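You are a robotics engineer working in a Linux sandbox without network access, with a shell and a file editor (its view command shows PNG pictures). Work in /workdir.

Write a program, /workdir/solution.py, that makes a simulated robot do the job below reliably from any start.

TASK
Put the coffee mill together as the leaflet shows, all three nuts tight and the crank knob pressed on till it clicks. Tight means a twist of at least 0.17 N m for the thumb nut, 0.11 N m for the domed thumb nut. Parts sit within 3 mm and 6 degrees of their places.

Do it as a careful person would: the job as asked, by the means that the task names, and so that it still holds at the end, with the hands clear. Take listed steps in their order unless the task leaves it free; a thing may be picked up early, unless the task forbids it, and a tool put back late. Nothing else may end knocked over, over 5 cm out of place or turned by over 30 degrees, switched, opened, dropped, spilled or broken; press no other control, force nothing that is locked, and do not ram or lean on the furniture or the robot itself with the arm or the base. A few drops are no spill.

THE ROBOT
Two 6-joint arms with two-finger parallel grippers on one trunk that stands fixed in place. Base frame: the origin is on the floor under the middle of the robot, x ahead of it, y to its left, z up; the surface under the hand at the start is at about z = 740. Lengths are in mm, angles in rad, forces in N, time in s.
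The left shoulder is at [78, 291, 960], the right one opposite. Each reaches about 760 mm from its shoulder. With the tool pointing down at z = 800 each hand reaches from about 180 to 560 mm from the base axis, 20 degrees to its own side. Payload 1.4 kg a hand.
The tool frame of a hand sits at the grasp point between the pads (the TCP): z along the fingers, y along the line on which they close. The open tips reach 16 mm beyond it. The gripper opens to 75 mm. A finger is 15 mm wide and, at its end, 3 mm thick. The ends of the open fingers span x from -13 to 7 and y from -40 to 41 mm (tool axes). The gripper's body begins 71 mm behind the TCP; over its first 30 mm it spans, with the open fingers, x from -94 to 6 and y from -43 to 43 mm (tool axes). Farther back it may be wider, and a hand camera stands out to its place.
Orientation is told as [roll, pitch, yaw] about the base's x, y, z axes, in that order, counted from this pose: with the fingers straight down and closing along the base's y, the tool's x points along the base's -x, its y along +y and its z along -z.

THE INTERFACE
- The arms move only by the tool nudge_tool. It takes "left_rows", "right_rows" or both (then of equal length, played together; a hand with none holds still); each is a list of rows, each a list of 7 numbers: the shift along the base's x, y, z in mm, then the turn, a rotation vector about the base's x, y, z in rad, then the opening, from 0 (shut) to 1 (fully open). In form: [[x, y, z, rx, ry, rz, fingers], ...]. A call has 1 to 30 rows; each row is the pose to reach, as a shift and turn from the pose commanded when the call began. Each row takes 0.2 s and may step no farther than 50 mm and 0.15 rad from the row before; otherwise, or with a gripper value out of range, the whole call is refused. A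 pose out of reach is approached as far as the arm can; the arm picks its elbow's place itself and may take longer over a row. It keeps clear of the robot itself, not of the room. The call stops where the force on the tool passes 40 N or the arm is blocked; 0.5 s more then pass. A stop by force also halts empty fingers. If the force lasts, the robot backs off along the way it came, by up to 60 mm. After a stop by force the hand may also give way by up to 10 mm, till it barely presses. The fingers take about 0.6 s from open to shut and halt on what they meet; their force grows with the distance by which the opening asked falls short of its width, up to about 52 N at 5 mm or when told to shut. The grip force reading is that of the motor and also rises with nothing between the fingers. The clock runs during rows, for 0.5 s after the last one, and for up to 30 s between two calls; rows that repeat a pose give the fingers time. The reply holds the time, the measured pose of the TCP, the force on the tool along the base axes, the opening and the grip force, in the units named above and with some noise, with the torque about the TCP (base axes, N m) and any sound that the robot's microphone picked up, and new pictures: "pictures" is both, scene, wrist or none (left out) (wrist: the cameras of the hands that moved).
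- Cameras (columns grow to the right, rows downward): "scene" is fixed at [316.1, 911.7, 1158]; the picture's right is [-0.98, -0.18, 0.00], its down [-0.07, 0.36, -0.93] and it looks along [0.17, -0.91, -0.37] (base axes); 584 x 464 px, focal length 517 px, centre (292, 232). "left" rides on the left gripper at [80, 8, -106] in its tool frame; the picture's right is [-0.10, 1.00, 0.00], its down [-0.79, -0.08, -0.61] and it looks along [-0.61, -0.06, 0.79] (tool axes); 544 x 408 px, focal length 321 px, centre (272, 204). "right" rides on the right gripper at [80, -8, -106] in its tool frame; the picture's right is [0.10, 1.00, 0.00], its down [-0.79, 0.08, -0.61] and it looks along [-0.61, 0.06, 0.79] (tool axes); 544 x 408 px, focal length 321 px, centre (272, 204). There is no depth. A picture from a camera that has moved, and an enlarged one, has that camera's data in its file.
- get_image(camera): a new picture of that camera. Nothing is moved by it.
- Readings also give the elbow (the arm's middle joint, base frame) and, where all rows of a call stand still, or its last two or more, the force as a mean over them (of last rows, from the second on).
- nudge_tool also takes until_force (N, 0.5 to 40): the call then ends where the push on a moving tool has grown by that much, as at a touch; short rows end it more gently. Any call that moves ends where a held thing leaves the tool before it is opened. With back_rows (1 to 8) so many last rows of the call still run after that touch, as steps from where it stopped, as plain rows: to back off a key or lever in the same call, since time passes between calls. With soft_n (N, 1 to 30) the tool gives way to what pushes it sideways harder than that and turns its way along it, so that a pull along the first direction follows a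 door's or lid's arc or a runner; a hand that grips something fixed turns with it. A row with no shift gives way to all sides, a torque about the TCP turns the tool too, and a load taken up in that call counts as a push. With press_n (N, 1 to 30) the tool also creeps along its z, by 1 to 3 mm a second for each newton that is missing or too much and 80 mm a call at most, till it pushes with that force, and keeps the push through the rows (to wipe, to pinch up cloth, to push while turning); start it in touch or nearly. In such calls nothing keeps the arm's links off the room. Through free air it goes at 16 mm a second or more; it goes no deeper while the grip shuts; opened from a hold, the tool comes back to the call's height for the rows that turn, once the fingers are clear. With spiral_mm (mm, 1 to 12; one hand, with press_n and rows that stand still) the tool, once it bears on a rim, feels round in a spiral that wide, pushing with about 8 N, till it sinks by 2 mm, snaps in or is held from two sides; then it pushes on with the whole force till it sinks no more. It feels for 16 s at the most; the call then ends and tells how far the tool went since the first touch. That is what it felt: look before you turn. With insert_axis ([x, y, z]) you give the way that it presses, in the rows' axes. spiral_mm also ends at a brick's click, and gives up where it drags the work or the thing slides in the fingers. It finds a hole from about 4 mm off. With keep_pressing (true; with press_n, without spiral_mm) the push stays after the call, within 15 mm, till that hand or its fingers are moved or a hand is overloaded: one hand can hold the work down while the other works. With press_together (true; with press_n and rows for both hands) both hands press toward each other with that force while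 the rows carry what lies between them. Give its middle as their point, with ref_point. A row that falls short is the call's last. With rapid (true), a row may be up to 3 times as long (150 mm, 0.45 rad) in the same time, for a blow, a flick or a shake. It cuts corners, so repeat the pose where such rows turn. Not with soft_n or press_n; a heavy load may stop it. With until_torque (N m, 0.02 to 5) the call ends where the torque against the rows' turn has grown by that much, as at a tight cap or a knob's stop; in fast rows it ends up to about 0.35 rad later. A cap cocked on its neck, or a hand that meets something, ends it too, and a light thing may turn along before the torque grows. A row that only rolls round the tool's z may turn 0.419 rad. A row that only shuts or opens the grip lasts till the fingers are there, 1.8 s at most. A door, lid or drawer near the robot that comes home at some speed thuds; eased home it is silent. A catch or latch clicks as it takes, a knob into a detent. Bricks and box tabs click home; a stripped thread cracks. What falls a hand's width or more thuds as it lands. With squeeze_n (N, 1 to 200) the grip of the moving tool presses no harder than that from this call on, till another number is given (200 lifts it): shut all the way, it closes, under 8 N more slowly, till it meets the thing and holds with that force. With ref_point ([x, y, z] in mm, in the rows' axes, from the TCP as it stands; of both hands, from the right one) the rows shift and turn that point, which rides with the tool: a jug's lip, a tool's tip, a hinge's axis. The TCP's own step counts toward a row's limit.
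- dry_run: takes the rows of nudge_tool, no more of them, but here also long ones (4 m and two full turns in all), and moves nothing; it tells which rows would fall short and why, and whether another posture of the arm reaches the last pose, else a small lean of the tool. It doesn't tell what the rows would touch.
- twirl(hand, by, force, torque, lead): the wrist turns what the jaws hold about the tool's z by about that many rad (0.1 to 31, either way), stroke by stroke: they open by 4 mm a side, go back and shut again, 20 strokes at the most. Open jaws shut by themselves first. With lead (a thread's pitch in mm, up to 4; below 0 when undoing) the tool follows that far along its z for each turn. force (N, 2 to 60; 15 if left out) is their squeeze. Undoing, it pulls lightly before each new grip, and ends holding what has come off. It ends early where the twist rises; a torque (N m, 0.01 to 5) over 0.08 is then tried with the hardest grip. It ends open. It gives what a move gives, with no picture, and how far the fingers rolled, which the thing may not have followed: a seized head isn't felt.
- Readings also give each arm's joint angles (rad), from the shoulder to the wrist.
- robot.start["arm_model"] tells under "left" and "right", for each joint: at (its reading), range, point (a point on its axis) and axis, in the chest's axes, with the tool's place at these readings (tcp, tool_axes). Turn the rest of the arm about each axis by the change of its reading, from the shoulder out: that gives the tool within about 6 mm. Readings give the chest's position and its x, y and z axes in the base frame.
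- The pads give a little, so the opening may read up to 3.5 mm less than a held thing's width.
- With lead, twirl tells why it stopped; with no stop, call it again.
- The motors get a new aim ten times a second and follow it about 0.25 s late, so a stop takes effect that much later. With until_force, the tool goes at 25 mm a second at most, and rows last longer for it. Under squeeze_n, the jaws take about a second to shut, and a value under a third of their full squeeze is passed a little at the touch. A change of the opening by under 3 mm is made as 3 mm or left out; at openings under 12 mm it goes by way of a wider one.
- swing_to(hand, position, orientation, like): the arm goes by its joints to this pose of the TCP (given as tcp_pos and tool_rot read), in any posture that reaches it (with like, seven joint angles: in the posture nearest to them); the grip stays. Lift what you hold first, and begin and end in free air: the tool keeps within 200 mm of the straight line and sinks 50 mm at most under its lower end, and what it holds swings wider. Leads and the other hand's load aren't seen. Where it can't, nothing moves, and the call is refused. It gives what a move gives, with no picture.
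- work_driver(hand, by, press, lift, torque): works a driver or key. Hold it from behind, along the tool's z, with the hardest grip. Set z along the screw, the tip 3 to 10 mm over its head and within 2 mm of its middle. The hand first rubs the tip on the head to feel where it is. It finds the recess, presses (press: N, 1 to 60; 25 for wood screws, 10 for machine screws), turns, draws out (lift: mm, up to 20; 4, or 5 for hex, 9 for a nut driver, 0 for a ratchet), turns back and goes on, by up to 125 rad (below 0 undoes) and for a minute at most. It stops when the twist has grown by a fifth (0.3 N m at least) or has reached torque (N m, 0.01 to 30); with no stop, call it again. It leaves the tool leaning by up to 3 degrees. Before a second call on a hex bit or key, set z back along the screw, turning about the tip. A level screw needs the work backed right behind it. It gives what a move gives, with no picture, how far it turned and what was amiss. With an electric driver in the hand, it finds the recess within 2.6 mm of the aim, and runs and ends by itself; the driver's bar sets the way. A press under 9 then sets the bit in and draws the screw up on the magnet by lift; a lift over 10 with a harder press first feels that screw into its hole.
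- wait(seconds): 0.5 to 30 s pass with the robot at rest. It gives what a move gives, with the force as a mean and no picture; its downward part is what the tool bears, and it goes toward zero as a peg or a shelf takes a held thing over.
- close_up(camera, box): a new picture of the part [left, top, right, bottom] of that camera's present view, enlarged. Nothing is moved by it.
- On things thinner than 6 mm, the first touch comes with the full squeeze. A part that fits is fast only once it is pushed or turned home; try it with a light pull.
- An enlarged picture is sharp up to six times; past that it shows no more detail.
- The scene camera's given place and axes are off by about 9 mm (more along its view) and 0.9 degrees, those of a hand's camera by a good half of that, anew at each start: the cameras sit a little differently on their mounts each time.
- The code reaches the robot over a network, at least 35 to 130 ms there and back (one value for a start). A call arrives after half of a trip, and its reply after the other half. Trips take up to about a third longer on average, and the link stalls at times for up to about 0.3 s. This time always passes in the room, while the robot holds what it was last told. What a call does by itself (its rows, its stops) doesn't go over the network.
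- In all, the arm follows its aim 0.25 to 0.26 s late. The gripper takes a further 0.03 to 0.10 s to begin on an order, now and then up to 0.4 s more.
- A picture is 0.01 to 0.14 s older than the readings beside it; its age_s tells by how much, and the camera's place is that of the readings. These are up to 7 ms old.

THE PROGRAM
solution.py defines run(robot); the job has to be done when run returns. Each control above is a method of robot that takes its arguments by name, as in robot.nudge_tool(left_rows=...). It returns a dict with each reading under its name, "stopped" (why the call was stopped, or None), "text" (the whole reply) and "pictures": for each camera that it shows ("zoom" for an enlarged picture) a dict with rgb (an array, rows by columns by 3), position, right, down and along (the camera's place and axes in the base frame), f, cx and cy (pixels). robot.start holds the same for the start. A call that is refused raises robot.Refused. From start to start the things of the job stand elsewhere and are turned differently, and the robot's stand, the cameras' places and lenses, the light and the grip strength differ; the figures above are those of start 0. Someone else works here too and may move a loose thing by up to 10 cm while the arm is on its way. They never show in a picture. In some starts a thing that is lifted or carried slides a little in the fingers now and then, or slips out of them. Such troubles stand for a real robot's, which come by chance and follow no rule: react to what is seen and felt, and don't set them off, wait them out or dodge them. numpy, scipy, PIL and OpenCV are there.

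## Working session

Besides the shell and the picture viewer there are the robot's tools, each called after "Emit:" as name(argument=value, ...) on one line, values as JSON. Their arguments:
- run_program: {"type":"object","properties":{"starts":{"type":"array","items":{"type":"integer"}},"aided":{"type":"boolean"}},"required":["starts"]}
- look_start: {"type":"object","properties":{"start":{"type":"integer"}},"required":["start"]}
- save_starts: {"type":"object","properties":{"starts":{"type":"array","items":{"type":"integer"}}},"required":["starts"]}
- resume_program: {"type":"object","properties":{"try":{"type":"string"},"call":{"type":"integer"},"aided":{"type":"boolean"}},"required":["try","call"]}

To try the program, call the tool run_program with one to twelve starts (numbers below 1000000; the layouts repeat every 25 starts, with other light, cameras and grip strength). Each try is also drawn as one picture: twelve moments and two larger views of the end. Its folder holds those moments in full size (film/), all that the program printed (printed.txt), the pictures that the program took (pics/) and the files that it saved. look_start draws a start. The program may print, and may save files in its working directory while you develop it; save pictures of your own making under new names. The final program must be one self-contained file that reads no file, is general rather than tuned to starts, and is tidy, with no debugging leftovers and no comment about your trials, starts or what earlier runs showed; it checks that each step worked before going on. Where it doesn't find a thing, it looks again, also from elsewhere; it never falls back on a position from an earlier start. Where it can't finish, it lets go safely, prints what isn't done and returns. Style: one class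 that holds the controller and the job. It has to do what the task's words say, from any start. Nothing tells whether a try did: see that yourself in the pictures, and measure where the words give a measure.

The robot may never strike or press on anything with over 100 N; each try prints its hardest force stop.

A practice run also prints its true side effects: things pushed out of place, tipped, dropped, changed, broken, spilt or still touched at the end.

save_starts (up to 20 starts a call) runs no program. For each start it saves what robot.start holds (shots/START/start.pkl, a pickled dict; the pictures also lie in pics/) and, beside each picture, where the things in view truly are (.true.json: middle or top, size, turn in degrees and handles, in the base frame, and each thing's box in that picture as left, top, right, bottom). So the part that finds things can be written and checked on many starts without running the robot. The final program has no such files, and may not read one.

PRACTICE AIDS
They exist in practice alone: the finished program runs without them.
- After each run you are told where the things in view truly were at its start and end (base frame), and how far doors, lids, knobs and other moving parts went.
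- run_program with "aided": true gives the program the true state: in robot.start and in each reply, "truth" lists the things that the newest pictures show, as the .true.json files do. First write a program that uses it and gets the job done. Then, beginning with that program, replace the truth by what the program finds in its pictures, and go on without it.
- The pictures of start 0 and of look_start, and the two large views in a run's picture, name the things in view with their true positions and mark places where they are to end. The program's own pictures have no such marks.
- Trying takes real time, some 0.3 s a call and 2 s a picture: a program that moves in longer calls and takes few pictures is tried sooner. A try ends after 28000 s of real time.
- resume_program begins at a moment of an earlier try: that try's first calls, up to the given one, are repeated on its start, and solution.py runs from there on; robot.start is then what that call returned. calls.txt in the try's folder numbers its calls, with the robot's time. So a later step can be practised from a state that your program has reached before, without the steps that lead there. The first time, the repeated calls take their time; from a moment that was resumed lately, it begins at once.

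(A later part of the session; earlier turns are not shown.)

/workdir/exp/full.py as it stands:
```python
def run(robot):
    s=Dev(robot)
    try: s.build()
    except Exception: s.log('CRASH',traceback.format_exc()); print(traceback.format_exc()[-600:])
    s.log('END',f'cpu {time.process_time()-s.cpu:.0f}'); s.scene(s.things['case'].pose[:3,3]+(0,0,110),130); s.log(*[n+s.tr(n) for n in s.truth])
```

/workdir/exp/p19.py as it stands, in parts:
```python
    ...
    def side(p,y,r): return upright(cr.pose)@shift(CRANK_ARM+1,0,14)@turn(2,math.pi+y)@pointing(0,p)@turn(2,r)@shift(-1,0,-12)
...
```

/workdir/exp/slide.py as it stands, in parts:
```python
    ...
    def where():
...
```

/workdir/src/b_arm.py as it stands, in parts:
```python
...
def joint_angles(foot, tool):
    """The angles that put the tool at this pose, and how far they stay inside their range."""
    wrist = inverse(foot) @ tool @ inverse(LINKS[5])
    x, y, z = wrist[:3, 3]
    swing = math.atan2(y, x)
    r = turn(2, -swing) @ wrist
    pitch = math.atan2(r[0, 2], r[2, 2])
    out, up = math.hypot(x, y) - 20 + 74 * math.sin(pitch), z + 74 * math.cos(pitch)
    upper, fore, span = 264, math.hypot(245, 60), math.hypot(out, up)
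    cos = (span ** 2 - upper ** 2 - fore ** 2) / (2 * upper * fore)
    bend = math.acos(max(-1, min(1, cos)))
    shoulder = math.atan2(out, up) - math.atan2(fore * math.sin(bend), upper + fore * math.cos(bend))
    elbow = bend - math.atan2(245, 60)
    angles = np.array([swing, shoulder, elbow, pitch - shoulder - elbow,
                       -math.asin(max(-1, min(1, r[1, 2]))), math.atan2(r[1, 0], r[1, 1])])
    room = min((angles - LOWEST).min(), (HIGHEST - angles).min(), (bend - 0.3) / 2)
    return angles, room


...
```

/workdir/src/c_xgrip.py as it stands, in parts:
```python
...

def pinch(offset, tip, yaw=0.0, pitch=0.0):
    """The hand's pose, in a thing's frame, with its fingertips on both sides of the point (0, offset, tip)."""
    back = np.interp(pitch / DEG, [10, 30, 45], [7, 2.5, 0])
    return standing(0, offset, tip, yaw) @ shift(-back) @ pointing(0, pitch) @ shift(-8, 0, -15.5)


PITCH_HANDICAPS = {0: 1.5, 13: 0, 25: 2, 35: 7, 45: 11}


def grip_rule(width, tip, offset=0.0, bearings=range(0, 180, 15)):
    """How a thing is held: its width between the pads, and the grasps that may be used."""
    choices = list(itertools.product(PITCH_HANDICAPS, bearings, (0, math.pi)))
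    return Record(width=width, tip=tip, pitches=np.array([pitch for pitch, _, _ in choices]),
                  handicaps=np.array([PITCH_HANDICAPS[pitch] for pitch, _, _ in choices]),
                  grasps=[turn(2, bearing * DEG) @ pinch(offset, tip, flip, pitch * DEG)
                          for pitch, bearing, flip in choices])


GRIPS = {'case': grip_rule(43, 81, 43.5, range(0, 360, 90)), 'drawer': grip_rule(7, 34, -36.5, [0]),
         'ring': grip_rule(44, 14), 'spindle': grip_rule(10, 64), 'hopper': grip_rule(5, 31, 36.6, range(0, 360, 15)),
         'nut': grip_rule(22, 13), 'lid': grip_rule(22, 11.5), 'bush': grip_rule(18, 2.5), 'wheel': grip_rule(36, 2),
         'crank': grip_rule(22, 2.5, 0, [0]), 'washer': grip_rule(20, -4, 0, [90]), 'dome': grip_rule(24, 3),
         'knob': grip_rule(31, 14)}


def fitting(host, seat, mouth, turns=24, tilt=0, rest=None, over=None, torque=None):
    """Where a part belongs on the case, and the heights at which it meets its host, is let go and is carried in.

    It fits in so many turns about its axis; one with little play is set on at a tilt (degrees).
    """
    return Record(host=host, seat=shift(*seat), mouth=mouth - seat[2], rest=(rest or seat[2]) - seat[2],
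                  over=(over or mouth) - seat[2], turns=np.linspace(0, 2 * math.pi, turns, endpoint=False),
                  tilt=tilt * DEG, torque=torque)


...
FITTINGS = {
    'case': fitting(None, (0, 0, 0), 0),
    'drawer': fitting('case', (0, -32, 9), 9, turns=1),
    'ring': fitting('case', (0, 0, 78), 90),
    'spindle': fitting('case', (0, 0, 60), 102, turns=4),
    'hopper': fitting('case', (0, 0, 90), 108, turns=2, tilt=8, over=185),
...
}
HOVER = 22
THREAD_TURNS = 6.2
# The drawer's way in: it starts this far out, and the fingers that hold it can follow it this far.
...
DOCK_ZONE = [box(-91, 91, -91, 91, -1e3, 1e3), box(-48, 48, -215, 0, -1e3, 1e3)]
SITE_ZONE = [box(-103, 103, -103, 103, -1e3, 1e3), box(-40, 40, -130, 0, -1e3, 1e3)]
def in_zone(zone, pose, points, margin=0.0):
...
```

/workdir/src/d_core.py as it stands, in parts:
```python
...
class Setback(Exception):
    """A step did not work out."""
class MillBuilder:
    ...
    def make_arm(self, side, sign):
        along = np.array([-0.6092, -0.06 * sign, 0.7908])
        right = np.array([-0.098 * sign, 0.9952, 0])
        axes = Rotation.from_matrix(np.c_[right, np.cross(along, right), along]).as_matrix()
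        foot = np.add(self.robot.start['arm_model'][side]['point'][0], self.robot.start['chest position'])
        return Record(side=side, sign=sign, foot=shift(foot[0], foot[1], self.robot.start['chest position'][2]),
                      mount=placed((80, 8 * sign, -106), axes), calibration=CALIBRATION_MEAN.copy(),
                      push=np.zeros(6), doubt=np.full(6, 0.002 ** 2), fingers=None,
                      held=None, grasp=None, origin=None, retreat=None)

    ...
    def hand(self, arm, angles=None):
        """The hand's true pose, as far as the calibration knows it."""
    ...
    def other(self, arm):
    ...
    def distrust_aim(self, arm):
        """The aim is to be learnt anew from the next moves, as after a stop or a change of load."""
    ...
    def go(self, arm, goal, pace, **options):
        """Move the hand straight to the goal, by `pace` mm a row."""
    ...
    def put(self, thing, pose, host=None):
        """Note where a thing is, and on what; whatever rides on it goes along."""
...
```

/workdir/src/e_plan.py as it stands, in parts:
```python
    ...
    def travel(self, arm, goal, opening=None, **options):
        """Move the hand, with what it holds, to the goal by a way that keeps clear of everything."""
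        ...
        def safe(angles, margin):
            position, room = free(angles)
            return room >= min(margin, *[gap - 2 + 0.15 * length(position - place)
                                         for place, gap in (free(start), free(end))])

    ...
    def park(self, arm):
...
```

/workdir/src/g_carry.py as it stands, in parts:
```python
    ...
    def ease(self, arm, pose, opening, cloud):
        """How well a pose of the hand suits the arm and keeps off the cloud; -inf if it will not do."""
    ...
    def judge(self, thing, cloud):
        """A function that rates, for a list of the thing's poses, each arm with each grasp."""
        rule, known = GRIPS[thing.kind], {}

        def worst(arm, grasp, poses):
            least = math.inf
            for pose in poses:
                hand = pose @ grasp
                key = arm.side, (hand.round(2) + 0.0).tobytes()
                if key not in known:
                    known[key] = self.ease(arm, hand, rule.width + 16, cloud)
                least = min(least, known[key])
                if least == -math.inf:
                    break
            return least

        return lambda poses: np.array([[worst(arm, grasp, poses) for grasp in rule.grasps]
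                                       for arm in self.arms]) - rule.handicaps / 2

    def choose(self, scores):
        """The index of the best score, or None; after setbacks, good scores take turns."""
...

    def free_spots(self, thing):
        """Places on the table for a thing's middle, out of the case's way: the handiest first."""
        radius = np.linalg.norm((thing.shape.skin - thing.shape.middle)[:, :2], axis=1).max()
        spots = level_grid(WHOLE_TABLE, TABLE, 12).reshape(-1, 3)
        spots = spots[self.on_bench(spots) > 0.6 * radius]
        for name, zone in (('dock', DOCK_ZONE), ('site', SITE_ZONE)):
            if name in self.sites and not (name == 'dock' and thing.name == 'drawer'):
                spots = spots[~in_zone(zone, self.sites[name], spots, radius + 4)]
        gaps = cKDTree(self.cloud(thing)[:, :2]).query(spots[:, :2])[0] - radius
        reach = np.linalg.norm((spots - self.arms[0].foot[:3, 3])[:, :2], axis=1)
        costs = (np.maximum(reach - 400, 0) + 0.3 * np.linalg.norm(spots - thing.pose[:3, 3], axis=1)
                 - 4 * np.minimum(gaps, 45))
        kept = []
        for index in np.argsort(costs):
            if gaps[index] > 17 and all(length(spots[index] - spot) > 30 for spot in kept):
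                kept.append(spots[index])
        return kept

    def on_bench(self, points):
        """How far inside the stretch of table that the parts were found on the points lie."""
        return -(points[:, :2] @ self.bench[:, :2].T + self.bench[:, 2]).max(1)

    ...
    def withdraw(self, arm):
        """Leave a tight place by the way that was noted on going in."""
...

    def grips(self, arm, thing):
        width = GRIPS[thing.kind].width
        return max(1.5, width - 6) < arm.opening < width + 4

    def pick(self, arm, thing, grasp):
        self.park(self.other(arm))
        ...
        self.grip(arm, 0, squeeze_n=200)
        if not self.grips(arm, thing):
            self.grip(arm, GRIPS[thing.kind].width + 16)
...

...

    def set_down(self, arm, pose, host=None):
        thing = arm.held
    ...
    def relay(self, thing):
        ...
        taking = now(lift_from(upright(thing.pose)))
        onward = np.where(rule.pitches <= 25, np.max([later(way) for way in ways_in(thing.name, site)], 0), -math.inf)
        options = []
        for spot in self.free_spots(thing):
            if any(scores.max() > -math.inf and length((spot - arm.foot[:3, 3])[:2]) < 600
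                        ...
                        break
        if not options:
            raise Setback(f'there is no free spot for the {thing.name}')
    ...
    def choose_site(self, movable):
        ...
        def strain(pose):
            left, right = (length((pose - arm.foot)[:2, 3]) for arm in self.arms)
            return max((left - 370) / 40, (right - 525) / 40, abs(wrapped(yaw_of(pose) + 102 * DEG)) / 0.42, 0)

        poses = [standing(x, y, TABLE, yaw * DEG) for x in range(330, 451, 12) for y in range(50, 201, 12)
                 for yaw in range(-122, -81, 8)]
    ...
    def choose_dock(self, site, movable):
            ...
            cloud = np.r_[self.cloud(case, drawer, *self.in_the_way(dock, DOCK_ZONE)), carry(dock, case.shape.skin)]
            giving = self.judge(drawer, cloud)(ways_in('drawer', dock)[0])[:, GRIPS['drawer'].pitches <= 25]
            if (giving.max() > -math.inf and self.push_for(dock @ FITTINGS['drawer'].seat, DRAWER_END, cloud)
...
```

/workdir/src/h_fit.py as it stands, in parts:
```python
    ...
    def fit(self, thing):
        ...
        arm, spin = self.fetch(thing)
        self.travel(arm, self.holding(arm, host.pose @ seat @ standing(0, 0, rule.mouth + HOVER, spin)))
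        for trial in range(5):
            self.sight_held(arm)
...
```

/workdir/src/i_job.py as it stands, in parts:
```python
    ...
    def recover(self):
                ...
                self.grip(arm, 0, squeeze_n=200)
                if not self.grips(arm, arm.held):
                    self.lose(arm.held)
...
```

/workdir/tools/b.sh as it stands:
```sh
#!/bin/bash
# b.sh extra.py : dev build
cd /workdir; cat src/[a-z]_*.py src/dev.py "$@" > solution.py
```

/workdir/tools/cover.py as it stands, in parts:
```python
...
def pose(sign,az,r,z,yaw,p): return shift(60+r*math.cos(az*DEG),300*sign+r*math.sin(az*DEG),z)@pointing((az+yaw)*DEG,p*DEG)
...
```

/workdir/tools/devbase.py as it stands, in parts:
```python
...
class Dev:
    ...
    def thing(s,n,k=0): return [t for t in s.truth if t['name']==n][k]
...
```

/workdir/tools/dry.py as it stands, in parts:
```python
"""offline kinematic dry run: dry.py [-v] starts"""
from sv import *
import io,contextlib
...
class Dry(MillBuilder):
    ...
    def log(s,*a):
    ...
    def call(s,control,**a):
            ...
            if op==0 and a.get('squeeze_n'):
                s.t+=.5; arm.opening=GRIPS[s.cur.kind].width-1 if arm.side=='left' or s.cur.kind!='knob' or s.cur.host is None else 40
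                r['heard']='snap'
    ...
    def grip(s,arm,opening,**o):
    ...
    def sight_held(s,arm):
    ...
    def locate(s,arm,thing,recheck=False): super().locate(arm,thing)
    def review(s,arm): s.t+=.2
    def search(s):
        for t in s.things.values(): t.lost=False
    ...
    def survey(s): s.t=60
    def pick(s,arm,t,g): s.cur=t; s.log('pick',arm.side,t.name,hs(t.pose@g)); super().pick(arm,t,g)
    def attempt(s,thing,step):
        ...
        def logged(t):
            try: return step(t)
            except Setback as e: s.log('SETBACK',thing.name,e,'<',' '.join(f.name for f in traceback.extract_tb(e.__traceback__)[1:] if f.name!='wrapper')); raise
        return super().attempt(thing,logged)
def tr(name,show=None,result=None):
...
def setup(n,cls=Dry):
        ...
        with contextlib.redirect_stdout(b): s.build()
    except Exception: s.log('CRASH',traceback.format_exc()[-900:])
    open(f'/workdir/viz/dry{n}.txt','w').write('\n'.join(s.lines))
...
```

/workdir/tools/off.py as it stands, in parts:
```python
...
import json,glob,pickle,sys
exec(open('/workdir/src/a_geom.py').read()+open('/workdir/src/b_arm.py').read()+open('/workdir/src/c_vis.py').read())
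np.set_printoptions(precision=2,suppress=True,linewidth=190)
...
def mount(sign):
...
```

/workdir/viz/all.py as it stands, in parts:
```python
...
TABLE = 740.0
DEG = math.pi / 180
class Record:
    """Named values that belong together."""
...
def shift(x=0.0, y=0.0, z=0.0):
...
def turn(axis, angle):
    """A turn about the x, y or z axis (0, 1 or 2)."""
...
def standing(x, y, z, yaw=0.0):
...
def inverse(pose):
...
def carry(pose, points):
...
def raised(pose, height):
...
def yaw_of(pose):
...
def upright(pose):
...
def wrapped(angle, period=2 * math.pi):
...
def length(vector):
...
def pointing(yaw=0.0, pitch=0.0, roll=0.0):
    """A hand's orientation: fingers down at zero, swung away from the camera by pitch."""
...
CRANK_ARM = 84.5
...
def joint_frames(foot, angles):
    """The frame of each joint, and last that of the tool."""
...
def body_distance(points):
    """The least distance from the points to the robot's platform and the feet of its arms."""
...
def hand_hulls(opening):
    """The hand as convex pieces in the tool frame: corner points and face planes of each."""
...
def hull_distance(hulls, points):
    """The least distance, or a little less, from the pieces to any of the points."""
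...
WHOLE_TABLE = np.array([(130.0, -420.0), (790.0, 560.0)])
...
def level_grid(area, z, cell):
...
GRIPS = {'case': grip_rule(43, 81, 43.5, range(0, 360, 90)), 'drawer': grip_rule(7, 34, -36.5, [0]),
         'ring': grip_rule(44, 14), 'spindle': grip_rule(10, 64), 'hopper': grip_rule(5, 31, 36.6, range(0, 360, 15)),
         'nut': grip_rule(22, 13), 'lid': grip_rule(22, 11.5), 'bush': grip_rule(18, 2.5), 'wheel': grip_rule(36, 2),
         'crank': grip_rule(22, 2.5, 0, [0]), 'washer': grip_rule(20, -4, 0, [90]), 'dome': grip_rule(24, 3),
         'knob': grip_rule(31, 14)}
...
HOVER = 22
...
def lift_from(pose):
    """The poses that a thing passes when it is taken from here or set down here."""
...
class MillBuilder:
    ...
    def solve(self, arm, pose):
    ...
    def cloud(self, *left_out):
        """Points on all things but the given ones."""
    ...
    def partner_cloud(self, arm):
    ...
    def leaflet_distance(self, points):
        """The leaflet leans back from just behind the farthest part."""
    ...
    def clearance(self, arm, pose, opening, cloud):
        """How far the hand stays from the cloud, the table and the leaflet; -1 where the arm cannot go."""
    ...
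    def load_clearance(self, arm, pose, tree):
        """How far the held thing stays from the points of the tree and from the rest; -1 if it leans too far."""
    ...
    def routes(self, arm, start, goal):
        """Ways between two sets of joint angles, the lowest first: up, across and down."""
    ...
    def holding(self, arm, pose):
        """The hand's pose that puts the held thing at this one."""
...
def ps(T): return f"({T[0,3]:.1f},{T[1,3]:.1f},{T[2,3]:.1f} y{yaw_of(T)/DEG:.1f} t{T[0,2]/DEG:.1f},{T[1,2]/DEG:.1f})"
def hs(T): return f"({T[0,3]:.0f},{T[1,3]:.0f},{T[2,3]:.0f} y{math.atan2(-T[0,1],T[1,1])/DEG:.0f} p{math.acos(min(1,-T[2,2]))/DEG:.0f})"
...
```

```bash
cd /workdir/tools; cat > t9.py <<'E'
from top import *
def why(s,arm,pose,opening,cloud):
    angles,room=s.solve(arm,pose); hulls=hand_hulls(round(opening))
    corners=np.concatenate([h.corners for h in hulls[:-1]]); read=joint_frames(arm.foot,angles-arm.calibration[5:11])[-1]
    bulk=carry(pose,np.r_[corners[corners[:,2]<-30],hulls[-1].corners]); near=cloud[(np.abs(cloud-carry(pose,(-20,0,-90)))<190).all(1)]
    return np.array([(room-.07)*100+4,body_distance(carry(read,corners))-18,body_distance(carry(read,arm.mount[None,:3,3]))-26,hull_distance(hulls,carry(inverse(pose),near)),bulk[:,2].min()-TABLE,s.leaflet_distance(bulk)])
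if __name__=='__main__':
  for a in sys.argv[1:]:
    n,name=a.split(':'); name={'n1':'first nut','n2':'second nut'}.get(name,name); s=setup(int(n)); t=s.things[name]; r=GRIPS[t.kind]; cloud=s.cloud(t,*([s.things['spindle']] if name=='washer' else []))
    print(a,ps(t.pose),'dist',[round(length((t.pose-x.foot)[:2,3])) for x in s.arms],'back',round(s.back))
    L=sorted([(-(w:=np.min([why(s,arm,p@g,r.width+16,cloud) for p in lift_from(upright(t.pose))],0)).min(),arm.side[0],pi,hs(t.pose@g),str(w.round())) for arm in s.arms for g,pi in zip(r.grasps,r.pitches)])
    for l in L[:2]: print('   ',*l[1:])
E
export OMP_NUM_THREADS=1; python t9.py 100:n2 101:n2 103:n2 121:n2 102:wheel 108:bush 110:ring 121:ring 111:dome 115:washer 121:washer 112:drawer 122:drawer 112:crank 113:crank
```

```text
100:n2 (678.8,-101.2,740.0 y-8.3 t0.0,0.0) dist [737, 650] back 700
    r 45 (674,-102,770 y7 p45) [ 12. 369. 367.   2.  27.  49.]
    r 45 (674,-100,770 y-8 p45) [  3. 369. 364.   0.  27.  48.]
101:n2 (678.3,22.2,740.0 y57.5 t0.0,0.0) dist [678, 697] back 721
    l 0 (677,22,768 y-152 p0) [-18. 283. 458.   0.  70.   1.]
    l 0 (678,21,768 y-107 p0) [-18. 291. 385.  12.  70.  35.]
103:n2 (701.6,-85.9,740.0 y36.1 t0.0,0.0) dist [749, 677] back 723
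    r 45 (697,-88,770 y21 p45) [-13. 395. 399.   0.  27.  44.]
    l 0 (701,-86,768 y-144 p0) [-18. 263. 429.  10.  70. -14.]
121:n2 (596.8,167.6,740.0 y6.7 t0.0,0.0) dist [553, 712] back 651
    l 25 (594,166,770 y37 p25) [  2. 359. 312.   0.  65.  35.]
    l 25 (594,167,770 y22 p25) [ 11. 361. 300.   0.  65.  37.]
102:wheel (577.7,16.1,740.0 y-69.6 t0.0,0.0) dist [591, 607] back 646
    l 45 (577,21,759 y-85 p45) [  8. 349. 387.   1.  16.  44.]
    l 35 (574,16,759 y5 p35) [ 14. 305. 265.   0.  40.  68.]
108:bush (588.9,58.8,740.0 y41.8 t0.0,0.0) dist [581, 639] back 654
    l 25 (586,60,760 y-18 p25) [  4. 346. 296.   0.  54.  44.]
    l 25 (586,60,760 y-33 p25) [  3. 346. 311.   0.  54.  41.]
110:ring (627.4,104.3,740.0 y169.4 t0.0,0.0) dist [600, 697] back 682
    l 35 (623,104,771 y4 p35) [ 10. 356. 302.   0.  52.  61.]
    l 35 (623,105,771 y-11 p35) [ 15. 353. 305.   0.  52.  57.]
121:ring (612.5,108.8,740.0 y-58.3 t0.0,0.0) dist [585, 687] back 651
    l 35 (609,108,771 y17 p35) [ 13. 344. 304.   0.  52.  40.]
    l 35 (609,109,771 y2 p35) [ 21. 348. 302.   0.  52.  48.]
111:dome (553.5,85.9,740.0 y28.3 t0.0,0.0) dist [538, 626] back 613
    l 25 (553,89,760 y-77 p25) [ 13. 322. 348.   4.  55.  50.]
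    l 25 (554,89,760 y-92 p25) [  1. 331. 380.  10.  55.  43.]
115:washer (489.1,-17.3,773.0 y-68.1 t0.0,0.0) dist [534, 514] back 620
    r 13 (487,-18,786 y22 p13) [  9. 274. 217.   8.  84.  92.]
    l 25 (486,-18,786 y22 p25) [ 12. 254. 188.   8.  81. 114.]
121:washer (544.9,-82.8,773.0 y-69.3 t0.0,0.0) dist [618, 531] back 651
    r 25 (542,-84,786 y21 p25) [ 30. 310. 261.   0.  81.  91.]
    r 35 (541,-84,786 y21 p35) [ 45. 277. 253.   0.  67. 110.]
112:drawer (208.1,180.0,740.0 y-20.5 t0.0,0.0) dist [191, 502] back 551
    l 0 (196,145,790 y-20 p0) [ 60.   4.  34.  14.  90. 273.]
    r 45 (200,144,791 y160 p45) [ 25.   2. 139.   0.  48. 207.]
122:drawer (210.4,316.6,740.0 y-171.2 t0.0,0.0) dist [151, 635] back 576
    l 0 (206,353,790 y9 p0) [ 42.   3.  -7.  60.  90. 291.]
    r 0 (204,353,790 y-171 p0) [-18. -18.  82.  60.  90. 306.]
112:crank (232.6,316.4,740.0 y132.5 t0.0,0.0) dist [173, 640] back 551
    l 0 (233,316,758 y-47 p0) [ 39.  22.  17.   4.  59. 233.]
    l 13 (231,318,759 y-47 p13) [ 24.   8.  -8.  24.  58. 254.]
113:crank (188.8,413.8,740.0 y-81.8 t0.0,0.0) dist [172, 725] back 544
    l 0 (189,413,758 y-82 p0) [ 15. -18.  50.  41.  59. 304.]
    l 0 (189,415,758 y98 p0) [ 36. -18.  18.  47.  59. 313.]
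```

```bash
cd /workdir; python - <<'E'
import re
def sub(fn,a,b,c=1):
    s=open(fn).read(); assert a in s,(fn,a); open(fn,'w').write(s.replace(a,b,c))
sub('src/b_arm.py',"bend = math.acos(max(-1, min(1, cos)))","bend = math.acos(max(-1, min(0.998, cos)))")
sub('src/b_arm.py',"(bend - 0.3) / 2)","(upper + fore + 3 - span) / 100)")
s=open('src/c_xgrip.py').read()
a=s.index('def pinch('); b=s.index('def fitting(')
s=s[:a]+'''def pinch(offset, tip, yaw=0.0, pitch=0.0):
    """The hand's pose, in a thing's frame, with its fingertips on both sides of the point (0, offset, tip)."""
    back = np.interp(pitch / DEG, [10, 30, 38, 47], [7, 2.5, 1, 3])
    rise = max(0.0, -12.5 * math.sin(pitch))
    return standing(0, offset, tip + rise, yaw) @ shift(-back) @ pointing(0, pitch) @ shift(-8, 0, -15.5)


PITCH_HANDICAPS = {-20: 9, 0: 1.5, 13: 0, 25: 2, 35: 7, 47: 11}


def grip_rule(width, tip, offset=0.0, bearings=range(0, 180, 15), spares=()):
    """How a thing is held: its width between the pads, and the grasps that may be used.

    The spares are further (offset, bearing) pairs.  Only the steep ones of the other grasps are good for fitting.
    """
    places = [(offset, bearing, 0) for bearing in bearings] + [(*spare, 6) for spare in spares]
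    choices = list(itertools.product(PITCH_HANDICAPS, places, (0, math.pi)))
    handicaps = np.array([PITCH_HANDICAPS[pitch] + extra for pitch, (_, _, extra), _ in choices])
    return Record(width=width, tip=tip, handicaps=handicaps, good=handicaps < 5,
                  grasps=[turn(2, bearing * DEG) @ pinch(offset, tip, flip, pitch * DEG)
                          for pitch, (offset, bearing, _), flip in choices])


GRIPS = {'case': grip_rule(43, 81, 43.5, range(0, 360, 90)),
         'drawer': grip_rule(7, 33, -36.5, [0], [(27, 90), (27, -90), (60.2, 0)]),
         'ring': grip_rule(44, 14), 'spindle': grip_rule(10, 64), 'hopper': grip_rule(5, 31, 36.6, range(0, 360, 15)),
         'nut': grip_rule(22, 13), 'lid': grip_rule(22, 11.5), 'bush': grip_rule(18, 2.5), 'wheel': grip_rule(36, 2),
         'crank': grip_rule(22, 2.5, 0, [0], [(0, 28), (0, -28)]), 'washer': grip_rule(20, -4, 0, [90]),
         'dome': grip_rule(24, 3), 'knob': grip_rule(31, 14)}


'''+s[b:]
open('src/c_xgrip.py','w').write(s)
g='src/g_carry.py'
sub(g,"rule.pitches <= 25","rule.good",9)
sub(g,"GRIPS['drawer'].pitches <= 25","GRIPS['drawer'].good")
s=open(g).read()
a=s.index('    def free_spots('); b=s.index('    def on_bench(')
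s=s[:a]+'''    def free_places(self, thing):
        """For each of the free spots out of the case's way, the handiest first, a thing's poses there."""
        shape, tree = thing.shape, cKDTree(self.cloud(thing)[:, :2])
        turns = np.array([turn(2, yaw) @ shift(*-shape.middle[:2]) for yaw in FITTINGS['case'].turns])
        spots = level_grid(WHOLE_TABLE, TABLE, 12).reshape(-1, 3)
        inner = min((shape.high - shape.low)[:2]) / 2
        spots = spots[(self.on_bench(spots) > 0.5 * inner) & (tree.query(spots[:, :2])[0] > inner + 12)]
        rims = spots[:, None, None] + [carry(pose, shape.outline) for pose in turns]
        gaps = np.where(self.on_bench(rims) > -10, tree.query(rims[..., :2])[0], 0)
        for name, zone in (('dock', DOCK_ZONE[:1] if thing.name == 'drawer' else DOCK_ZONE), ('site', SITE_ZONE)):
            if name in self.sites and not (name == 'site' and thing.name == 'drawer'):
                gaps[in_zone(zone, self.sites[name], rims, 4)] = 0
        gaps = gaps.min(2)
        reach = np.linalg.norm((spots - self.arms[0].foot[:3, 3])[:, :2], axis=1)
        costs = (np.maximum(reach - 400, 0) + 0.3 * np.linalg.norm(spots - thing.pose[:3, 3], axis=1)
                 - 4 * np.minimum(gaps.max(1), 45))
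        kept = []
        for index in np.argsort(costs):
            if gaps[index].max() > 14 and all(length(spots[index] - spot) > 30 for spot in kept):
                kept.append(spots[index])
                yield shift(*spots[index]) @ turns[gaps[index] > 14]

'''+s[b:]
s=s.replace("return -(points[:, :2] @ self.bench[:, :2].T + self.bench[:, 2]).max(1)","return -(points[..., :2] @ self.bench[:, :2].T + self.bench[:, 2]).max(-1)")
a=s.index("        for spot in self.free_spots(thing):"); b=s.index("        if not options:")
s=s[:a]+'''        for poses in self.free_places(thing):
            if any(scores.max() > -math.inf and length((poses[0] - arm.foot)[:2, 3]) < 620
                   for arm, scores in zip(self.arms, taking)):
                seconds = [(later(lift_from(pose)) + onward).max() for pose in poses]
                scores = np.array([now(lift_from(pose)) + taking + second if second > -math.inf else taking + second
                                   for pose, second in zip(poses, seconds)])
                index = self.choose(scores)
                if index:
                    options.append((scores[index] - 1.5 * len(options), poses[index[0]], *index[1:]))
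                    if len(options) == 4:
                        break
'''+s[b:]
open(g,'w').write(s)
E
cd tools; sed -i 's/zip(r.grasps,r.pitches)/zip(r.grasps,r.handicaps)/' t9.py; export OMP_NUM_THREADS=1; python t9.py 100:n2 101:n2 103:n2 112:drawer 122:drawer 112:crank 113:crank;  timeout 500 python dry.py -v 112 2>&1 | cut -c1-220 | head -70
```

```text
100:n2 (678.8,-101.2,740.0 y-8.3 t0.0,0.0) dist [737, 650] back 700
    r 11.0 (670,-100,769 y-8 p47) [ 21. 360. 360.   0.  22.  55.]
    r 11.0 (670,-102,769 y7 p47) [ 34. 360. 363.   0.  22.  56.]
101:n2 (678.3,22.2,740.0 y57.5 t0.0,0.0) dist [678, 697] back 721
    l 11.0 (670,25,769 y-17 p47) [  6. 357. 355.   0.  22.  71.]
    l 11.0 (671,27,769 y-32 p47) [  6. 364. 371.   0.  22.  67.]
103:n2 (701.6,-85.9,740.0 y36.1 t0.0,0.0) dist [749, 677] back 723
    r 11.0 (693,-87,769 y6 p47) [  8. 387. 386.   8.  22.  56.]
    r 11.0 (693,-89,769 y21 p47) [ 12. 387. 396.   0.  22.  50.]
112:drawer (208.1,180.0,740.0 y-20.5 t0.0,0.0) dist [191, 502] back 551
    l 6.0 (234,172,790 y-110 p13) [ 47.  16. 106.  16.  88. 280.]
    l 7.5 (234,172,788 y70 p0) [ 38.  17.  46.  14.  90. 266.]
122:drawer (210.4,316.6,740.0 y-171.2 t0.0,0.0) dist [151, 635] back 576
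    l 15.0 (225,258,789 y9 p20) [ 53.  21.  46.  40.  68. 245.]
    l 15.0 (238,315,789 y-81 p20) [ 50.  17.  92.  34.  68. 283.]
112:crank (232.6,316.4,740.0 y132.5 t0.0,0.0) dist [173, 640] back 551
    l 15.0 (238,314,759 y-19 p20) [ 66.  45.  43.  12.  37. 195.]
    l 6.0 (232,318,759 y-75 p13) [ 27.  11.  37.  21.  58. 275.]
113:crank (188.8,413.8,740.0 y-81.8 t0.0,0.0) dist [172, 725] back 544
    l 15.0 (192,409,759 y-54 p20) [ 37.  -8.  30.  12.  37. 246.]
    l 15.0 (191,419,759 y70 p20) [ 68. -10.  24.  58.  37. 267.]
[0s c0]case (360.9,149.8,740.0 y-92.5 t0.0,0.0)
[60s c0]===== drawer
[60s c14]choose_site -> (366.0,134.0,740.0 y-106.0 t0.0,0.0)
[60s c18]choose_dock -> (360.9,149.8,740.0 y-15.0 t0.0,0.0)
[60s c18]pick left case (317,154,838 y-92 p13)
[77s c19]set_down (360.9,149.8,740.0 y-15.0 t0.0,0.0)
[86s c19] let_go (348,108,824 y-15 p13)
[89s c20]relay drawer
[89s c26] pick right drawer (233,169,790 y70 p13)
[108s c26] set_down (202.0,179.8,740.0 y0.0 t0.0,0.0)
[114s c27]  let_go (229,178,788 y90 p13)
[118s c27]pick left drawer (200,143,790 y-0 p13)
[155s c29]let_go (334,57,800 y-15 p13)
[175s c29]===== case
[175s c44]choose_site -> (330.0,134.0,740.0 y-98.0 t0.0,0.0)
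[175s c56]pick left case (348,108,838 y-15 p13)
[186s c57]set_down (330.0,134.0,740.0 y-98.0 t0.0,0.0)
[195s c57] let_go (287,142,824 y-98 p13)
[199s c57]SETBACK case neither hand can push the drawer < finish_case shut_drawer
[199s c71]choose_site -> (330.0,134.0,740.0 y-98.0 t0.0,0.0)
[199s c82]SETBACK case neither hand can push the drawer < finish_case shut_drawer
[199s c96]choose_site -> (330.0,134.0,740.0 y-98.0 t0.0,0.0)
[199s c108]SETBACK case neither hand can push the drawer < finish_case shut_drawer
[199s c124]choose_site -> (330.0,134.0,740.0 y-98.0 t0.0,0.0)
[199s c137]SETBACK case neither hand can push the drawer < finish_case shut_drawer
[199s c150]choose_site -> (330.0,134.0,740.0 y-98.0 t0.0,0.0)
[199s c163]SETBACK case neither hand can push the drawer < finish_case shut_drawer
[199s c178]choose_site -> (342.0,146.0,740.0 y-106.0 t0.0,0.0)
[199s c190]pick left case (325,91,836 y-8 p0)
[213s c191]set_down (342.0,146.0,740.0 y-106.0 t0.0,0.0)
[219s c191] let_go (331,104,823 y-16 p0)
[223s c191]SETBACK case neither hand can push the drawer < finish_case shut_drawer
[223s c205]choose_site -> (330.0,146.0,740.0 y-98.0 t0.0,0.0)
[223s c216]pick left case (327,105,838 y-16 p25)
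[234s c216]set_down (330.0,146.0,740.0 y-98.0 t0.0,0.0)
[240s c216] let_go (321,103,824 y-8 p25)
[244s c216]SETBACK case neither hand can push the drawer < finish_case shut_drawer
[244s c228]choose_site -> (366.0,134.0,740.0 y-106.0 t0.0,0.0)
[244s c239]pick left case (325,103,836 y-8 p0)
[255s c240]set_down (366.0,134.0,740.0 y-106.0 t0.0,0.0)
[261s c240] let_go (355,92,823 y-16 p0)
[281s c240]===== ring
[281s c242]pick left ring (487,35,771 y19 p13)
[307s c243]let_go (364,135,847 y-16 p13)
[311s c243]===== spindle
[311s c243]pick right spindle (511,-55,829 y-21 p25)
[315s c245]SETBACK spindle no clear way for the right hand < finish_part fit fetch pick pick travel
[315s c245]pick right spindle (511,-55,829 y-21 p25)
[315s c246]SETBACK spindle no clear way for the right hand < finish_part fit fetch pick pick travel
[315s c247]pick right spindle (512,-59,829 y54 p25)
[342s c248]let_go (364,132,882 y44 p25)
[346s c248]===== hopper
[346s c250]pick left hopper (456,343,788 y-3 p25)
[346s c251]SETBACK hopper no clear way for the right hand < finish_part fit fetch pick pick park travel
[346s c253]pick left hopper (443,272,788 y-18 p25)
[346s c253]SETBACK hopper no clear way for the right hand < finish_part fit fetch pick pick park travel
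[346s c255]pick left hopper (466,342,788 y-18 p25)
[346s c255]SETBACK hopper no clear way for the right hand < finish_part fit fetch pick pick park travel
[346s c257]pick left hopper (452,270,788 y-3 p25)
[346s c258]SETBACK hopper no clear way for the right hand < finish_part fit fetch pick pick park travel
[346s c259]pick left hopper (447,341,788 y12 p25)
[346s c260]SETBACK hopper no clear way for the right hand < finish_part fit fetch pick pick park travel
[346s c262]pick left hopper (438,337,788 y27 p25)
[346s c263]SETBACK hopper no clear way for the right hand < finish_part fit fetch pick pick park travel
[346s c265]pick left hopper (428,284,788 y-48 p25)
[346s c266]SETBACK hopper no clear way for the right hand < finish_part fit fetch pick pick park travel
[346s c268]pick left hopper (443,272,788 y-18 p25)
[346s c269]SETBACK hopper no clear way for the right hand < finish_part fit fetch pick pick park travel
112 346s cpu270 relays 1 casemoves 5 setbacks 17 poor 0 crash 0 Not done: hopper, first nut, second nut, lid, bush, wheel, crank, wash
```

```bash
cd /workdir; cat > tools/ed.py <<'E'
def sub(fn,a,b,c=1):
    fn='/workdir/src/'+fn; s=open(fn).read(); assert a in s,(fn,a); open(fn,'w').write(s.replace(a,b,c))
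def span(fn,a,b,new):
    fn='/workdir/src/'+fn; s=open(fn).read(); i=s.index(a); j=s.index(b,i) if b else len(s); open(fn,'w').write(s[:i]+new+s[j:])
E
cd tools; python - <<'E'
from ed import *
span('c_xgrip.py','def grip_rule(','def fitting(','''def grip_rule(width, tip, offset=0.0, bearings=range(0, 180, 15), spares=()):
    """How a thing is held: its width between the pads, the height of their tips, and the grasps that may be used.

    The spares are further places to take it by; only the steep grasps at the others are good for fitting it.
    """
    places = [(width, tip, offset, bearing, 0) for bearing in bearings] + [(*spare, 6) for spare in spares]
    grasps = [Record(pose=turn(2, bearing * DEG) @ pinch(offset, tip, flip, pitch * DEG), width=width,
                     handicap=handicap + extra)
              for pitch, handicap in PITCH_HANDICAPS.items() for width, tip, offset, bearing, extra in places
              for flip in (0, math.pi)]
    return Record(width=width, tip=tip, grasps=grasps, good=np.array([grasp.handicap < 5 for grasp in grasps]))


GRIPS = {'case': grip_rule(43, 81, 43.5, range(0, 360, 90)),
         'drawer': grip_rule(7, 33, -36.5, [0], [(4, 29, 27, 90), (4, 29, 27, -90), (4, 29, 60.2, 0)]),
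         'ring': grip_rule(44, 14), 'spindle': grip_rule(10, 64), 'hopper': grip_rule(5, 31, 36.6, range(0, 360, 15)),
         'nut': grip_rule(22, 13), 'lid': grip_rule(22, 11.5), 'bush': grip_rule(18, 2.5), 'wheel': grip_rule(36, 2),
         'crank': grip_rule(22, 2.5, 0, [0], [(8, 9, CRANK_ARM, -90)]), 'washer': grip_rule(20, -4, 0, [90]),
         'dome': grip_rule(24, 3), 'knob': grip_rule(31, 14)}


''')
g='g_carry.py'
sub(g,"hand = pose @ grasp\n","hand = pose @ grasp.pose\n")
sub(g,"self.ease(arm, hand, rule.width + 16, cloud)","self.ease(arm, hand, grasp.width + 16, cloud)")
sub(g,"            return least\n","            return least - grasp.handicap / 2\n")
sub(g,"""        return lambda poses: np.array([[worst(arm, grasp, poses) for grasp in rule.grasps]
                                       for arm in self.arms]) - rule.handicaps / 2""","""        return lambda poses: np.array([[worst(arm, grasp, poses) for grasp in grasps] for arm in self.arms])""")
sub(g,"rule, known = GRIPS[thing.kind], {}","grasps, known = GRIPS[thing.kind].grasps, {}")
span(g,"    def grips(","    def set_down(",'''    def grips(self, arm, width):
        return max(1.5, width - 6) < arm.opening < width + 4

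    def pick(self, arm, thing, grasp):
        self.park(self.other(arm))
        planned = upright(thing.pose)
        self.travel(arm, raised(planned @ grasp.pose, 45), grasp.width + 16)
        self.review(arm)
        self.locate(arm, thing, recheck=thing.kind in ('hopper', 'crank') and thing.host is None)
        pose = upright(thing.pose)
        if abs(wrapped(yaw_of(pose) - yaw_of(planned))) > 0.3:
            raise Setback(f'the {thing.name} lies the other way round')
        goal = raised(pose @ grasp.pose, 0 if thing.host else max(0.0, 0.5 - GRIPS[thing.kind].tip))
        arm.retreat = raised(goal, 45)
        self.go(arm, raised(goal, 20), 8)
        self.go(arm, goal, 4)
        self.grip(arm, 0, squeeze_n=200)
        if not self.grips(arm, grasp.width):
            self.grip(arm, grasp.width + 16)
            raise Setback(f'the fingers missed the {thing.name}')
        arm.held, arm.width, arm.origin = thing, grasp.width, (pose, thing.host)
        arm.grasp = inverse(self.hand(arm)) @ pose
        if thing.kind in HEAVY:
            self.distrust_aim(arm)
        self.withdraw(arm)
        self.sight_held(arm)

    def let_go(self, arm, pose, host=None):
        """Open the fingers on a thing that now stands at this pose, and lift the hand off it."""
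        thing, arm.held, arm.retreat = arm.held, None, raised(self.hand(arm), 45)
        self.put(thing, pose, host)
        self.grip(arm, arm.width + 14)
        if thing.kind in HEAVY:
            self.distrust_aim(arm)
        self.withdraw(arm)

''')
sub('c_xgrip.py',"HOVER = 22\n","HEAVY = ('case', 'hopper', 'drawer')\nHOVER = 22\n")
sub('h_fit.py',"if not self.grips(arm, thing):","if not self.grips(arm, grip.width):")
sub('i_job.py',"self.grips(arm, arm.held)","self.grips(arm, arm.width)")
sub('d_core.py',"held=None, grasp=None,","held=None, grasp=None, width=None,")
sub('e_plan.py',"gap - 2 + 0.15 * length(position - place)","gap - 2 + 0.2 * max(0.0, length(position - place) - 30)")
sub(g,"abs(wrapped(yaw_of(pose) + 102 * DEG)) / 0.42, 0)","abs(wrapped(yaw_of(pose) + 102 * DEG)) / 0.42,\n                       (410 - pose[0, 3]) / 70, 0)")
sub(g,"range(330, 451, 12)","range(344, 451, 12)")
sub('dev.py',"hs(t.pose@g)","hs(t.pose@g.pose)")
E
sed -i 's/hs(t.pose@g)/hs(t.pose@g.pose)/; s/s.cur=t; s.log/s.cur=t; s.w=g.width; s.log/; s/arm.opening=GRIPS\[s.cur.kind\].width-1/arm.opening=s.w-1/' dry.py; sed -i 's/p@g,r.width+16/p@g.pose,g.width+16/; s/hs(t.pose@g)/hs(t.pose@g.pose)/; s/for g,pi in zip(r.grasps,r.handicaps)/for g in r.grasps for pi in [g.handicap]/' t9.py; export OMP_NUM_THREADS=1; python t9.py 112:crank 113:crank;  timeout 500 python dry.py -v 112 2>&1 | cut -c1-220 | head -70
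```

```text
112:crank (232.6,316.4,740.0 y132.5 t0.0,0.0) dist [173, 640] back 551
    l 1.5 (233,316,758 y-47 p0) [ 39.  22.  17.   4.  59. 233.]
    l 9 (237,312,759 y-47 p20) [ 67.  39.  54.   0.  37. 207.]
113:crank (188.8,413.8,740.0 y-81.8 t0.0,0.0) dist [172, 725] back 544
    l 15 (207,331,765 y8 p20) [ 66.  20.  30.  23.  44. 223.]
    l 7.5 (202,330,764 y8 p0) [ 33.  16. -11.  33.  66. 255.]
[0s c0]case (360.9,149.8,740.0 y-92.5 t0.0,0.0)
[60s c0]===== drawer
[60s c13]choose_site -> (368.0,134.0,740.0 y-106.0 t0.0,0.0)
[60s c17]choose_dock -> (360.9,149.8,740.0 y-15.0 t0.0,0.0)
[60s c17]pick left case (317,154,838 y-92 p13)
[77s c18]set_down (360.9,149.8,740.0 y-15.0 t0.0,0.0)
[86s c18] let_go (348,108,824 y-15 p13)
[89s c18]relay drawer
[89s c24] pick right drawer (233,169,786 y70 p13)
[108s c24] set_down (202.0,179.8,740.0 y0.0 t0.0,0.0)
[114s c24]  let_go (229,178,784 y90 p13)
[117s c25]pick left drawer (200,143,790 y-0 p13)
[155s c27]let_go (334,57,800 y-15 p13)
[174s c27]===== case
[174s c39]choose_site -> (368.0,134.0,740.0 y-106.0 t0.0,0.0)
[174s c52]pick left case (348,108,838 y-15 p13)
[186s c53]set_down (368.0,134.0,740.0 y-106.0 t0.0,0.0)
[196s c54] let_go (327,148,824 y-106 p13)
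[220s c55]===== ring
[220s c57]pick left ring (487,35,771 y19 p13)
[242s c58]let_go (366,135,847 y-16 p13)
[246s c58]===== spindle
[246s c59]pick right spindle (511,-55,829 y-21 p25)
[279s c61]let_go (366,131,882 y59 p25)
[283s c61]===== hopper
[283s c63]pick left hopper (456,343,788 y-3 p25)
[301s c68]SETBACK hopper no clear way for the left hand < finish_part fit travel
[302s c68]set_down (457.2,306.0,740.0 y-93.5 t0.0,0.0)
[307s c68] let_go (456,343,786 y-3 p25)
[310s c70]pick left hopper (447,341,788 y12 p25)
[321s c75]SETBACK hopper no clear way for the left hand < finish_part fit travel
[322s c75]set_down (457.2,306.0,740.0 y-93.5 t0.0,0.0)
[327s c75] let_go (447,341,786 y12 p25)
[331s c77]pick left hopper (431,331,788 y42 p25)
[342s c83]SETBACK hopper no clear way for the left hand < finish_part fit travel
[343s c83]set_down (457.2,306.0,740.0 y-93.5 t0.0,0.0)
[348s c83] let_go (431,331,786 y42 p25)
[352s c85]pick left hopper (443,272,788 y-18 p25)
[364s c91]SETBACK hopper no clear way for the left hand < finish_part fit travel
[365s c91]set_down (457.2,306.0,740.0 y-93.5 t0.0,0.0)
[370s c91] let_go (443,272,786 y-18 p25)
[374s c94]pick left hopper (423,292,788 y-63 p25)
[386s c98]SETBACK hopper no clear way for the left hand < finish_part fit travel
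[386s c98]set_down (457.2,306.0,740.0 y-93.5 t0.0,0.0)
[391s c99] let_go (423,292,786 y-63 p25)
[395s c101]pick left hopper (456,343,788 y-3 p25)
[408s c107]SETBACK hopper no clear way for the left hand < finish_part fit travel
[408s c107]set_down (457.2,306.0,740.0 y-93.5 t0.0,0.0)
[413s c107] let_go (456,343,786 y-3 p25)
[417s c109]pick left hopper (447,341,788 y12 p25)
[428s c115]SETBACK hopper no clear way for the left hand < finish_part fit travel
[429s c115]set_down (457.2,306.0,740.0 y-93.5 t0.0,0.0)
[433s c115] let_go (447,341,786 y12 p25)
[437s c117]pick left hopper (443,272,788 y-18 p25)
[448s c123]SETBACK hopper no clear way for the left hand < finish_part fit travel
[449s c123]set_down (457.2,306.0,740.0 y-93.5 t0.0,0.0)
[454s c123] let_go (443,272,786 y-18 p25)
112 462s cpu123 relays 1 casemoves 2 setbacks 8 poor 0 crash 0 Not done: hopper, first nut, second nut, lid, bush, wheel, crank, wash
```

```bash
cd /workdir/tools; python - <<'E'
from ed import *
sub('h_fit.py',"""        self.travel(arm, self.holding(arm, host.pose @ seat @ standing(0, 0, rule.mouth + HOVER, spin)))
""","""        self.travel(arm, self.holding(arm, host.pose @ seat @ standing(0, 0, rule.over + HOVER, spin)))
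        if rule.over > rule.mouth:
            self.go(arm, raised(self.hand(arm), rule.mouth - rule.over), 10)
""")
s=open('dry.py').read()
s=s.replace("    def search(s):","""    def travel(s,arm,goal,opening=None,**o):
        try: return super().travel(arm,goal,opening,**o)
        except Setback:
            from t9 import why
            w=arm.opening if arm.held else max(opening or 0,arm.opening); cloud=np.r_[s.cloud(*[arm.held] if arm.held else []),s.partner_cloud(arm)]; tree=cKDTree(cloud)
            f=lambda p:(why(s,arm,p,w,cloud).round(),round(s.load_clearance(arm,p,tree)))
            s.log('NOWAY from',hs(s.hand(arm)),*f(s.hand(arm)),'to',hs(goal),*f(goal))
            if V:
                R=[]
                for path in s.routes(arm,s.angles(arm),s.solve(arm,goal)[0]):
                    P=[s.hand(arm,a) for a in path]; P=[p for p in P if min(length((p-goal)[:3,3]),length((p-P[0])[:3,3]))>60] or P
                    g=[min(s.clearance(arm,p,w,cloud),s.load_clearance(arm,p,tree)) for p in P]; R.append((min(g),len(R),P[np.argmin(g)]))
                g,i,p=max(R,key=lambda r:r[0]); s.log(' best',round(g),i,hs(p),*f(p))
            raise
    def search(s):""")
s=s.replace("        return super().attempt(thing,logged)","        return super().attempt(thing,logged)").replace("s.log('SETBACK',","s.nset=getattr(s,'nset',0)+1; assert s.nset<5,'too many'; s.log('SETBACK',")
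s=s.replace("traceback.format_exc()[-900:]","traceback.format_exc()[-900:] if getattr(s,'nset',0)<5 else 'too many'")
open('dry.py','w').write(s)
s=open('t9.py').read().replace("from top import *","from sv import *").replace("if __name__=='__main__':\n","if __name__=='__main__':\n  from top import *\n")
open('t9.py','w').write(s)
E
export OMP_NUM_THREADS=1; timeout 500 python dry.py -v 112 2>&1 | cut -c1-220 | tail -n +24 | head -70
```

```text
[279s c64]let_go (366,131,882 y59 p25)
[283s c64]===== hopper
[283s c67]pick left hopper (456,343,788 y-3 p25)
[309s c68]slide_on 
[323s c68]let_go (375,170,877 y-16 p25)
[327s c69]===== first nut
[327s c72]pick left first nut (315,-104,770 y-62 p25)
[343s c72]slide_on 
[355s c72]let_go (404,74,868 y-31 p25)
[359s c73]free_arc -> [-151.3   75. ]
[504s c74]===== second nut
[504s c76]pick left second nut (477,89,768 y-61 p0)
[528s c78]slide_on 
[540s c78]let_go (331,203,866 y29 p0)
[544s c79]free_arc -> [-17.5  99.9]
[746s c80]===== lid
[746s c81]pick left lid (306,358,768 y10 p13)
[779s c82]let_go (366,135,890 y-16 p13)
[783s c82]===== bush
[783s c84]pick left bush (400,-51,759 y-18 p13)
[811s c85]let_go (367,135,903 y-46 p13)
[815s c85]===== wheel
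[815s c87]pick left wheel (232,-17,759 y-55 p13)
[842s c88]let_go (366,135,913 y-31 p13)
[846s c89]===== crank
[846s c89]pick left crank (233,316,758 y-47 p0)
[866s c92]slide_on 
[882s c92]let_go (368,135,920 y74 p0)
[886s c92]===== washer
[886s c93]pick left washer (460,-50,786 y-6 p25)
[903s c94]slide_on 
[915s c94]let_go (368,139,933 y-31 p25)
[919s c95]===== dome
[919s c97]pick left dome (512,192,760 y-66 p13)
[937s c98]slide_on 
[949s c98]let_go (368,138,940 y-31 p13)
[968s c100]free_arc -> [-145.8   89.1]
[1119s c101]===== knob
[1119s c104]pick left knob (386,5,771 y-4 p13)
[1151s c105]let_go (342,50,930 y-46 p11)
112 1190s cpu107 relays 1 casemoves 2 setbacks 0 poor 0 crash 0 The coffee mill is put together.
```

```bash
cd /workdir; tools/b.sh exp/full.py; cd tools; export OMP_NUM_THREADS=1; (nohup python dry.py $(seq 100 111) > /tmp/a.txt 2>&1 &) ; sleep 3; (nohup python dry.py $(seq 113 123) > /tmp/b.txt 2>&1 &)
```

```text
(no output)
```

Emit:
run_program(starts=[112], aided=true)

```text
start 112: the program ran to its end; ended at 508 s after 161 calls; force stops 0; side effects: none; picture: runs/040_start112/film.png
truly, at the start (base frame, mm): coffee mill case middle [368.0, 153.0, 794.0], turned -92.0 degrees; mill drawer middle [215.0, 182.0, 763.0], turned -20.0 degrees; grinding ring middle [497.0, 40.0, 752.0], turned 4.0 degrees; spindle middle [523.0, -52.0, 813.0], turned -96.0 degrees; hopper middle [463.0, 310.0, 760.0], turned -93.0 degrees; hopper lid middle [313.0, 361.0, 751.0], turned 85.0 degrees; bush middle [411.0, -48.0, 745.0], turned -63.0 degrees; setting wheel middle [242.0, -16.0, 744.0], turned 65.0 degrees; crank middle [210.0, 349.0, 750.0], turned 133.0 degrees; washer middle [472.0, -47.0, 774.0], turned -96.0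 degrees; thumb nut middle [326.0, -104.0, 752.0], turned -32.0 degrees; thumb nut middle [484.0, 94.0, 752.0], turned 14.0 degrees; domed thumb nut middle [520.0, 195.0, 751.0], turned -66.0 degrees; crank knob middle [396.0, 8.0, 757.0], turned -94.0 degrees; bamboo peg middle [265.0, -155.0, 790.0], turned -90.0 degrees; bamboo peg middle [307.0, -155.0, 790.0], turned -90.0 degrees
truly, at the end (base frame, mm): coffee mill case middle [369.0, 152.0, 794.0], turned -14.0 degrees; mill drawer middle [209.0, 184.0, 763.0], turned 1.0 degrees; grinding ring middle [497.0, 40.0, 752.0], turned 4.0 degrees; spindle middle [523.0, -52.0, 813.0], turned -96.0 degrees; hopper middle [463.0, 310.0, 760.0], turned -93.0 degrees; hopper lid middle [313.0, 361.0, 751.0], turned 85.0 degrees; bush middle [411.0, -48.0, 745.0], turned -63.0 degrees; setting wheel middle [242.0, -16.0, 744.0], turned 65.0 degrees; crank middle [210.0, 349.0, 750.0], turned 133.0 degrees; washer middle [472.0, -47.0, 774.0], turned -96.0 degrees; thumb nut middle [326.0, -104.0, 752.0], turned -32.0 degrees; thumb nut middle [484.0, 94.0, 752.0], turned 14.0 degrees; domed thumb nut middle [520.0, 195.0, 751.0], turned -66.0 degrees; crank knob middle [396.0, 8.0, 757.0], turned -94.0 degrees; bamboo rail middle [273.0, -405.0, 751.0], turned -90.0 degrees; bamboo rail middle [215.0, -405.0, 751.0], turned -90.0 degrees
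drawer: something has been moved
drawer: something has been moved
drawer: something has been moved
drawer: something has been moved
drawer: something has been moved
drawer: there is no free spot for the drawer
drawer: there is no free spot for the drawer
drawer: there is no free spot for the drawer
Giving up: the drawer could not be dealt with.
Not done: case, drawer, ring, spindle, hopper, first nut, second nut, lid, bush, wheel, crank, washer, dome, knob.
```

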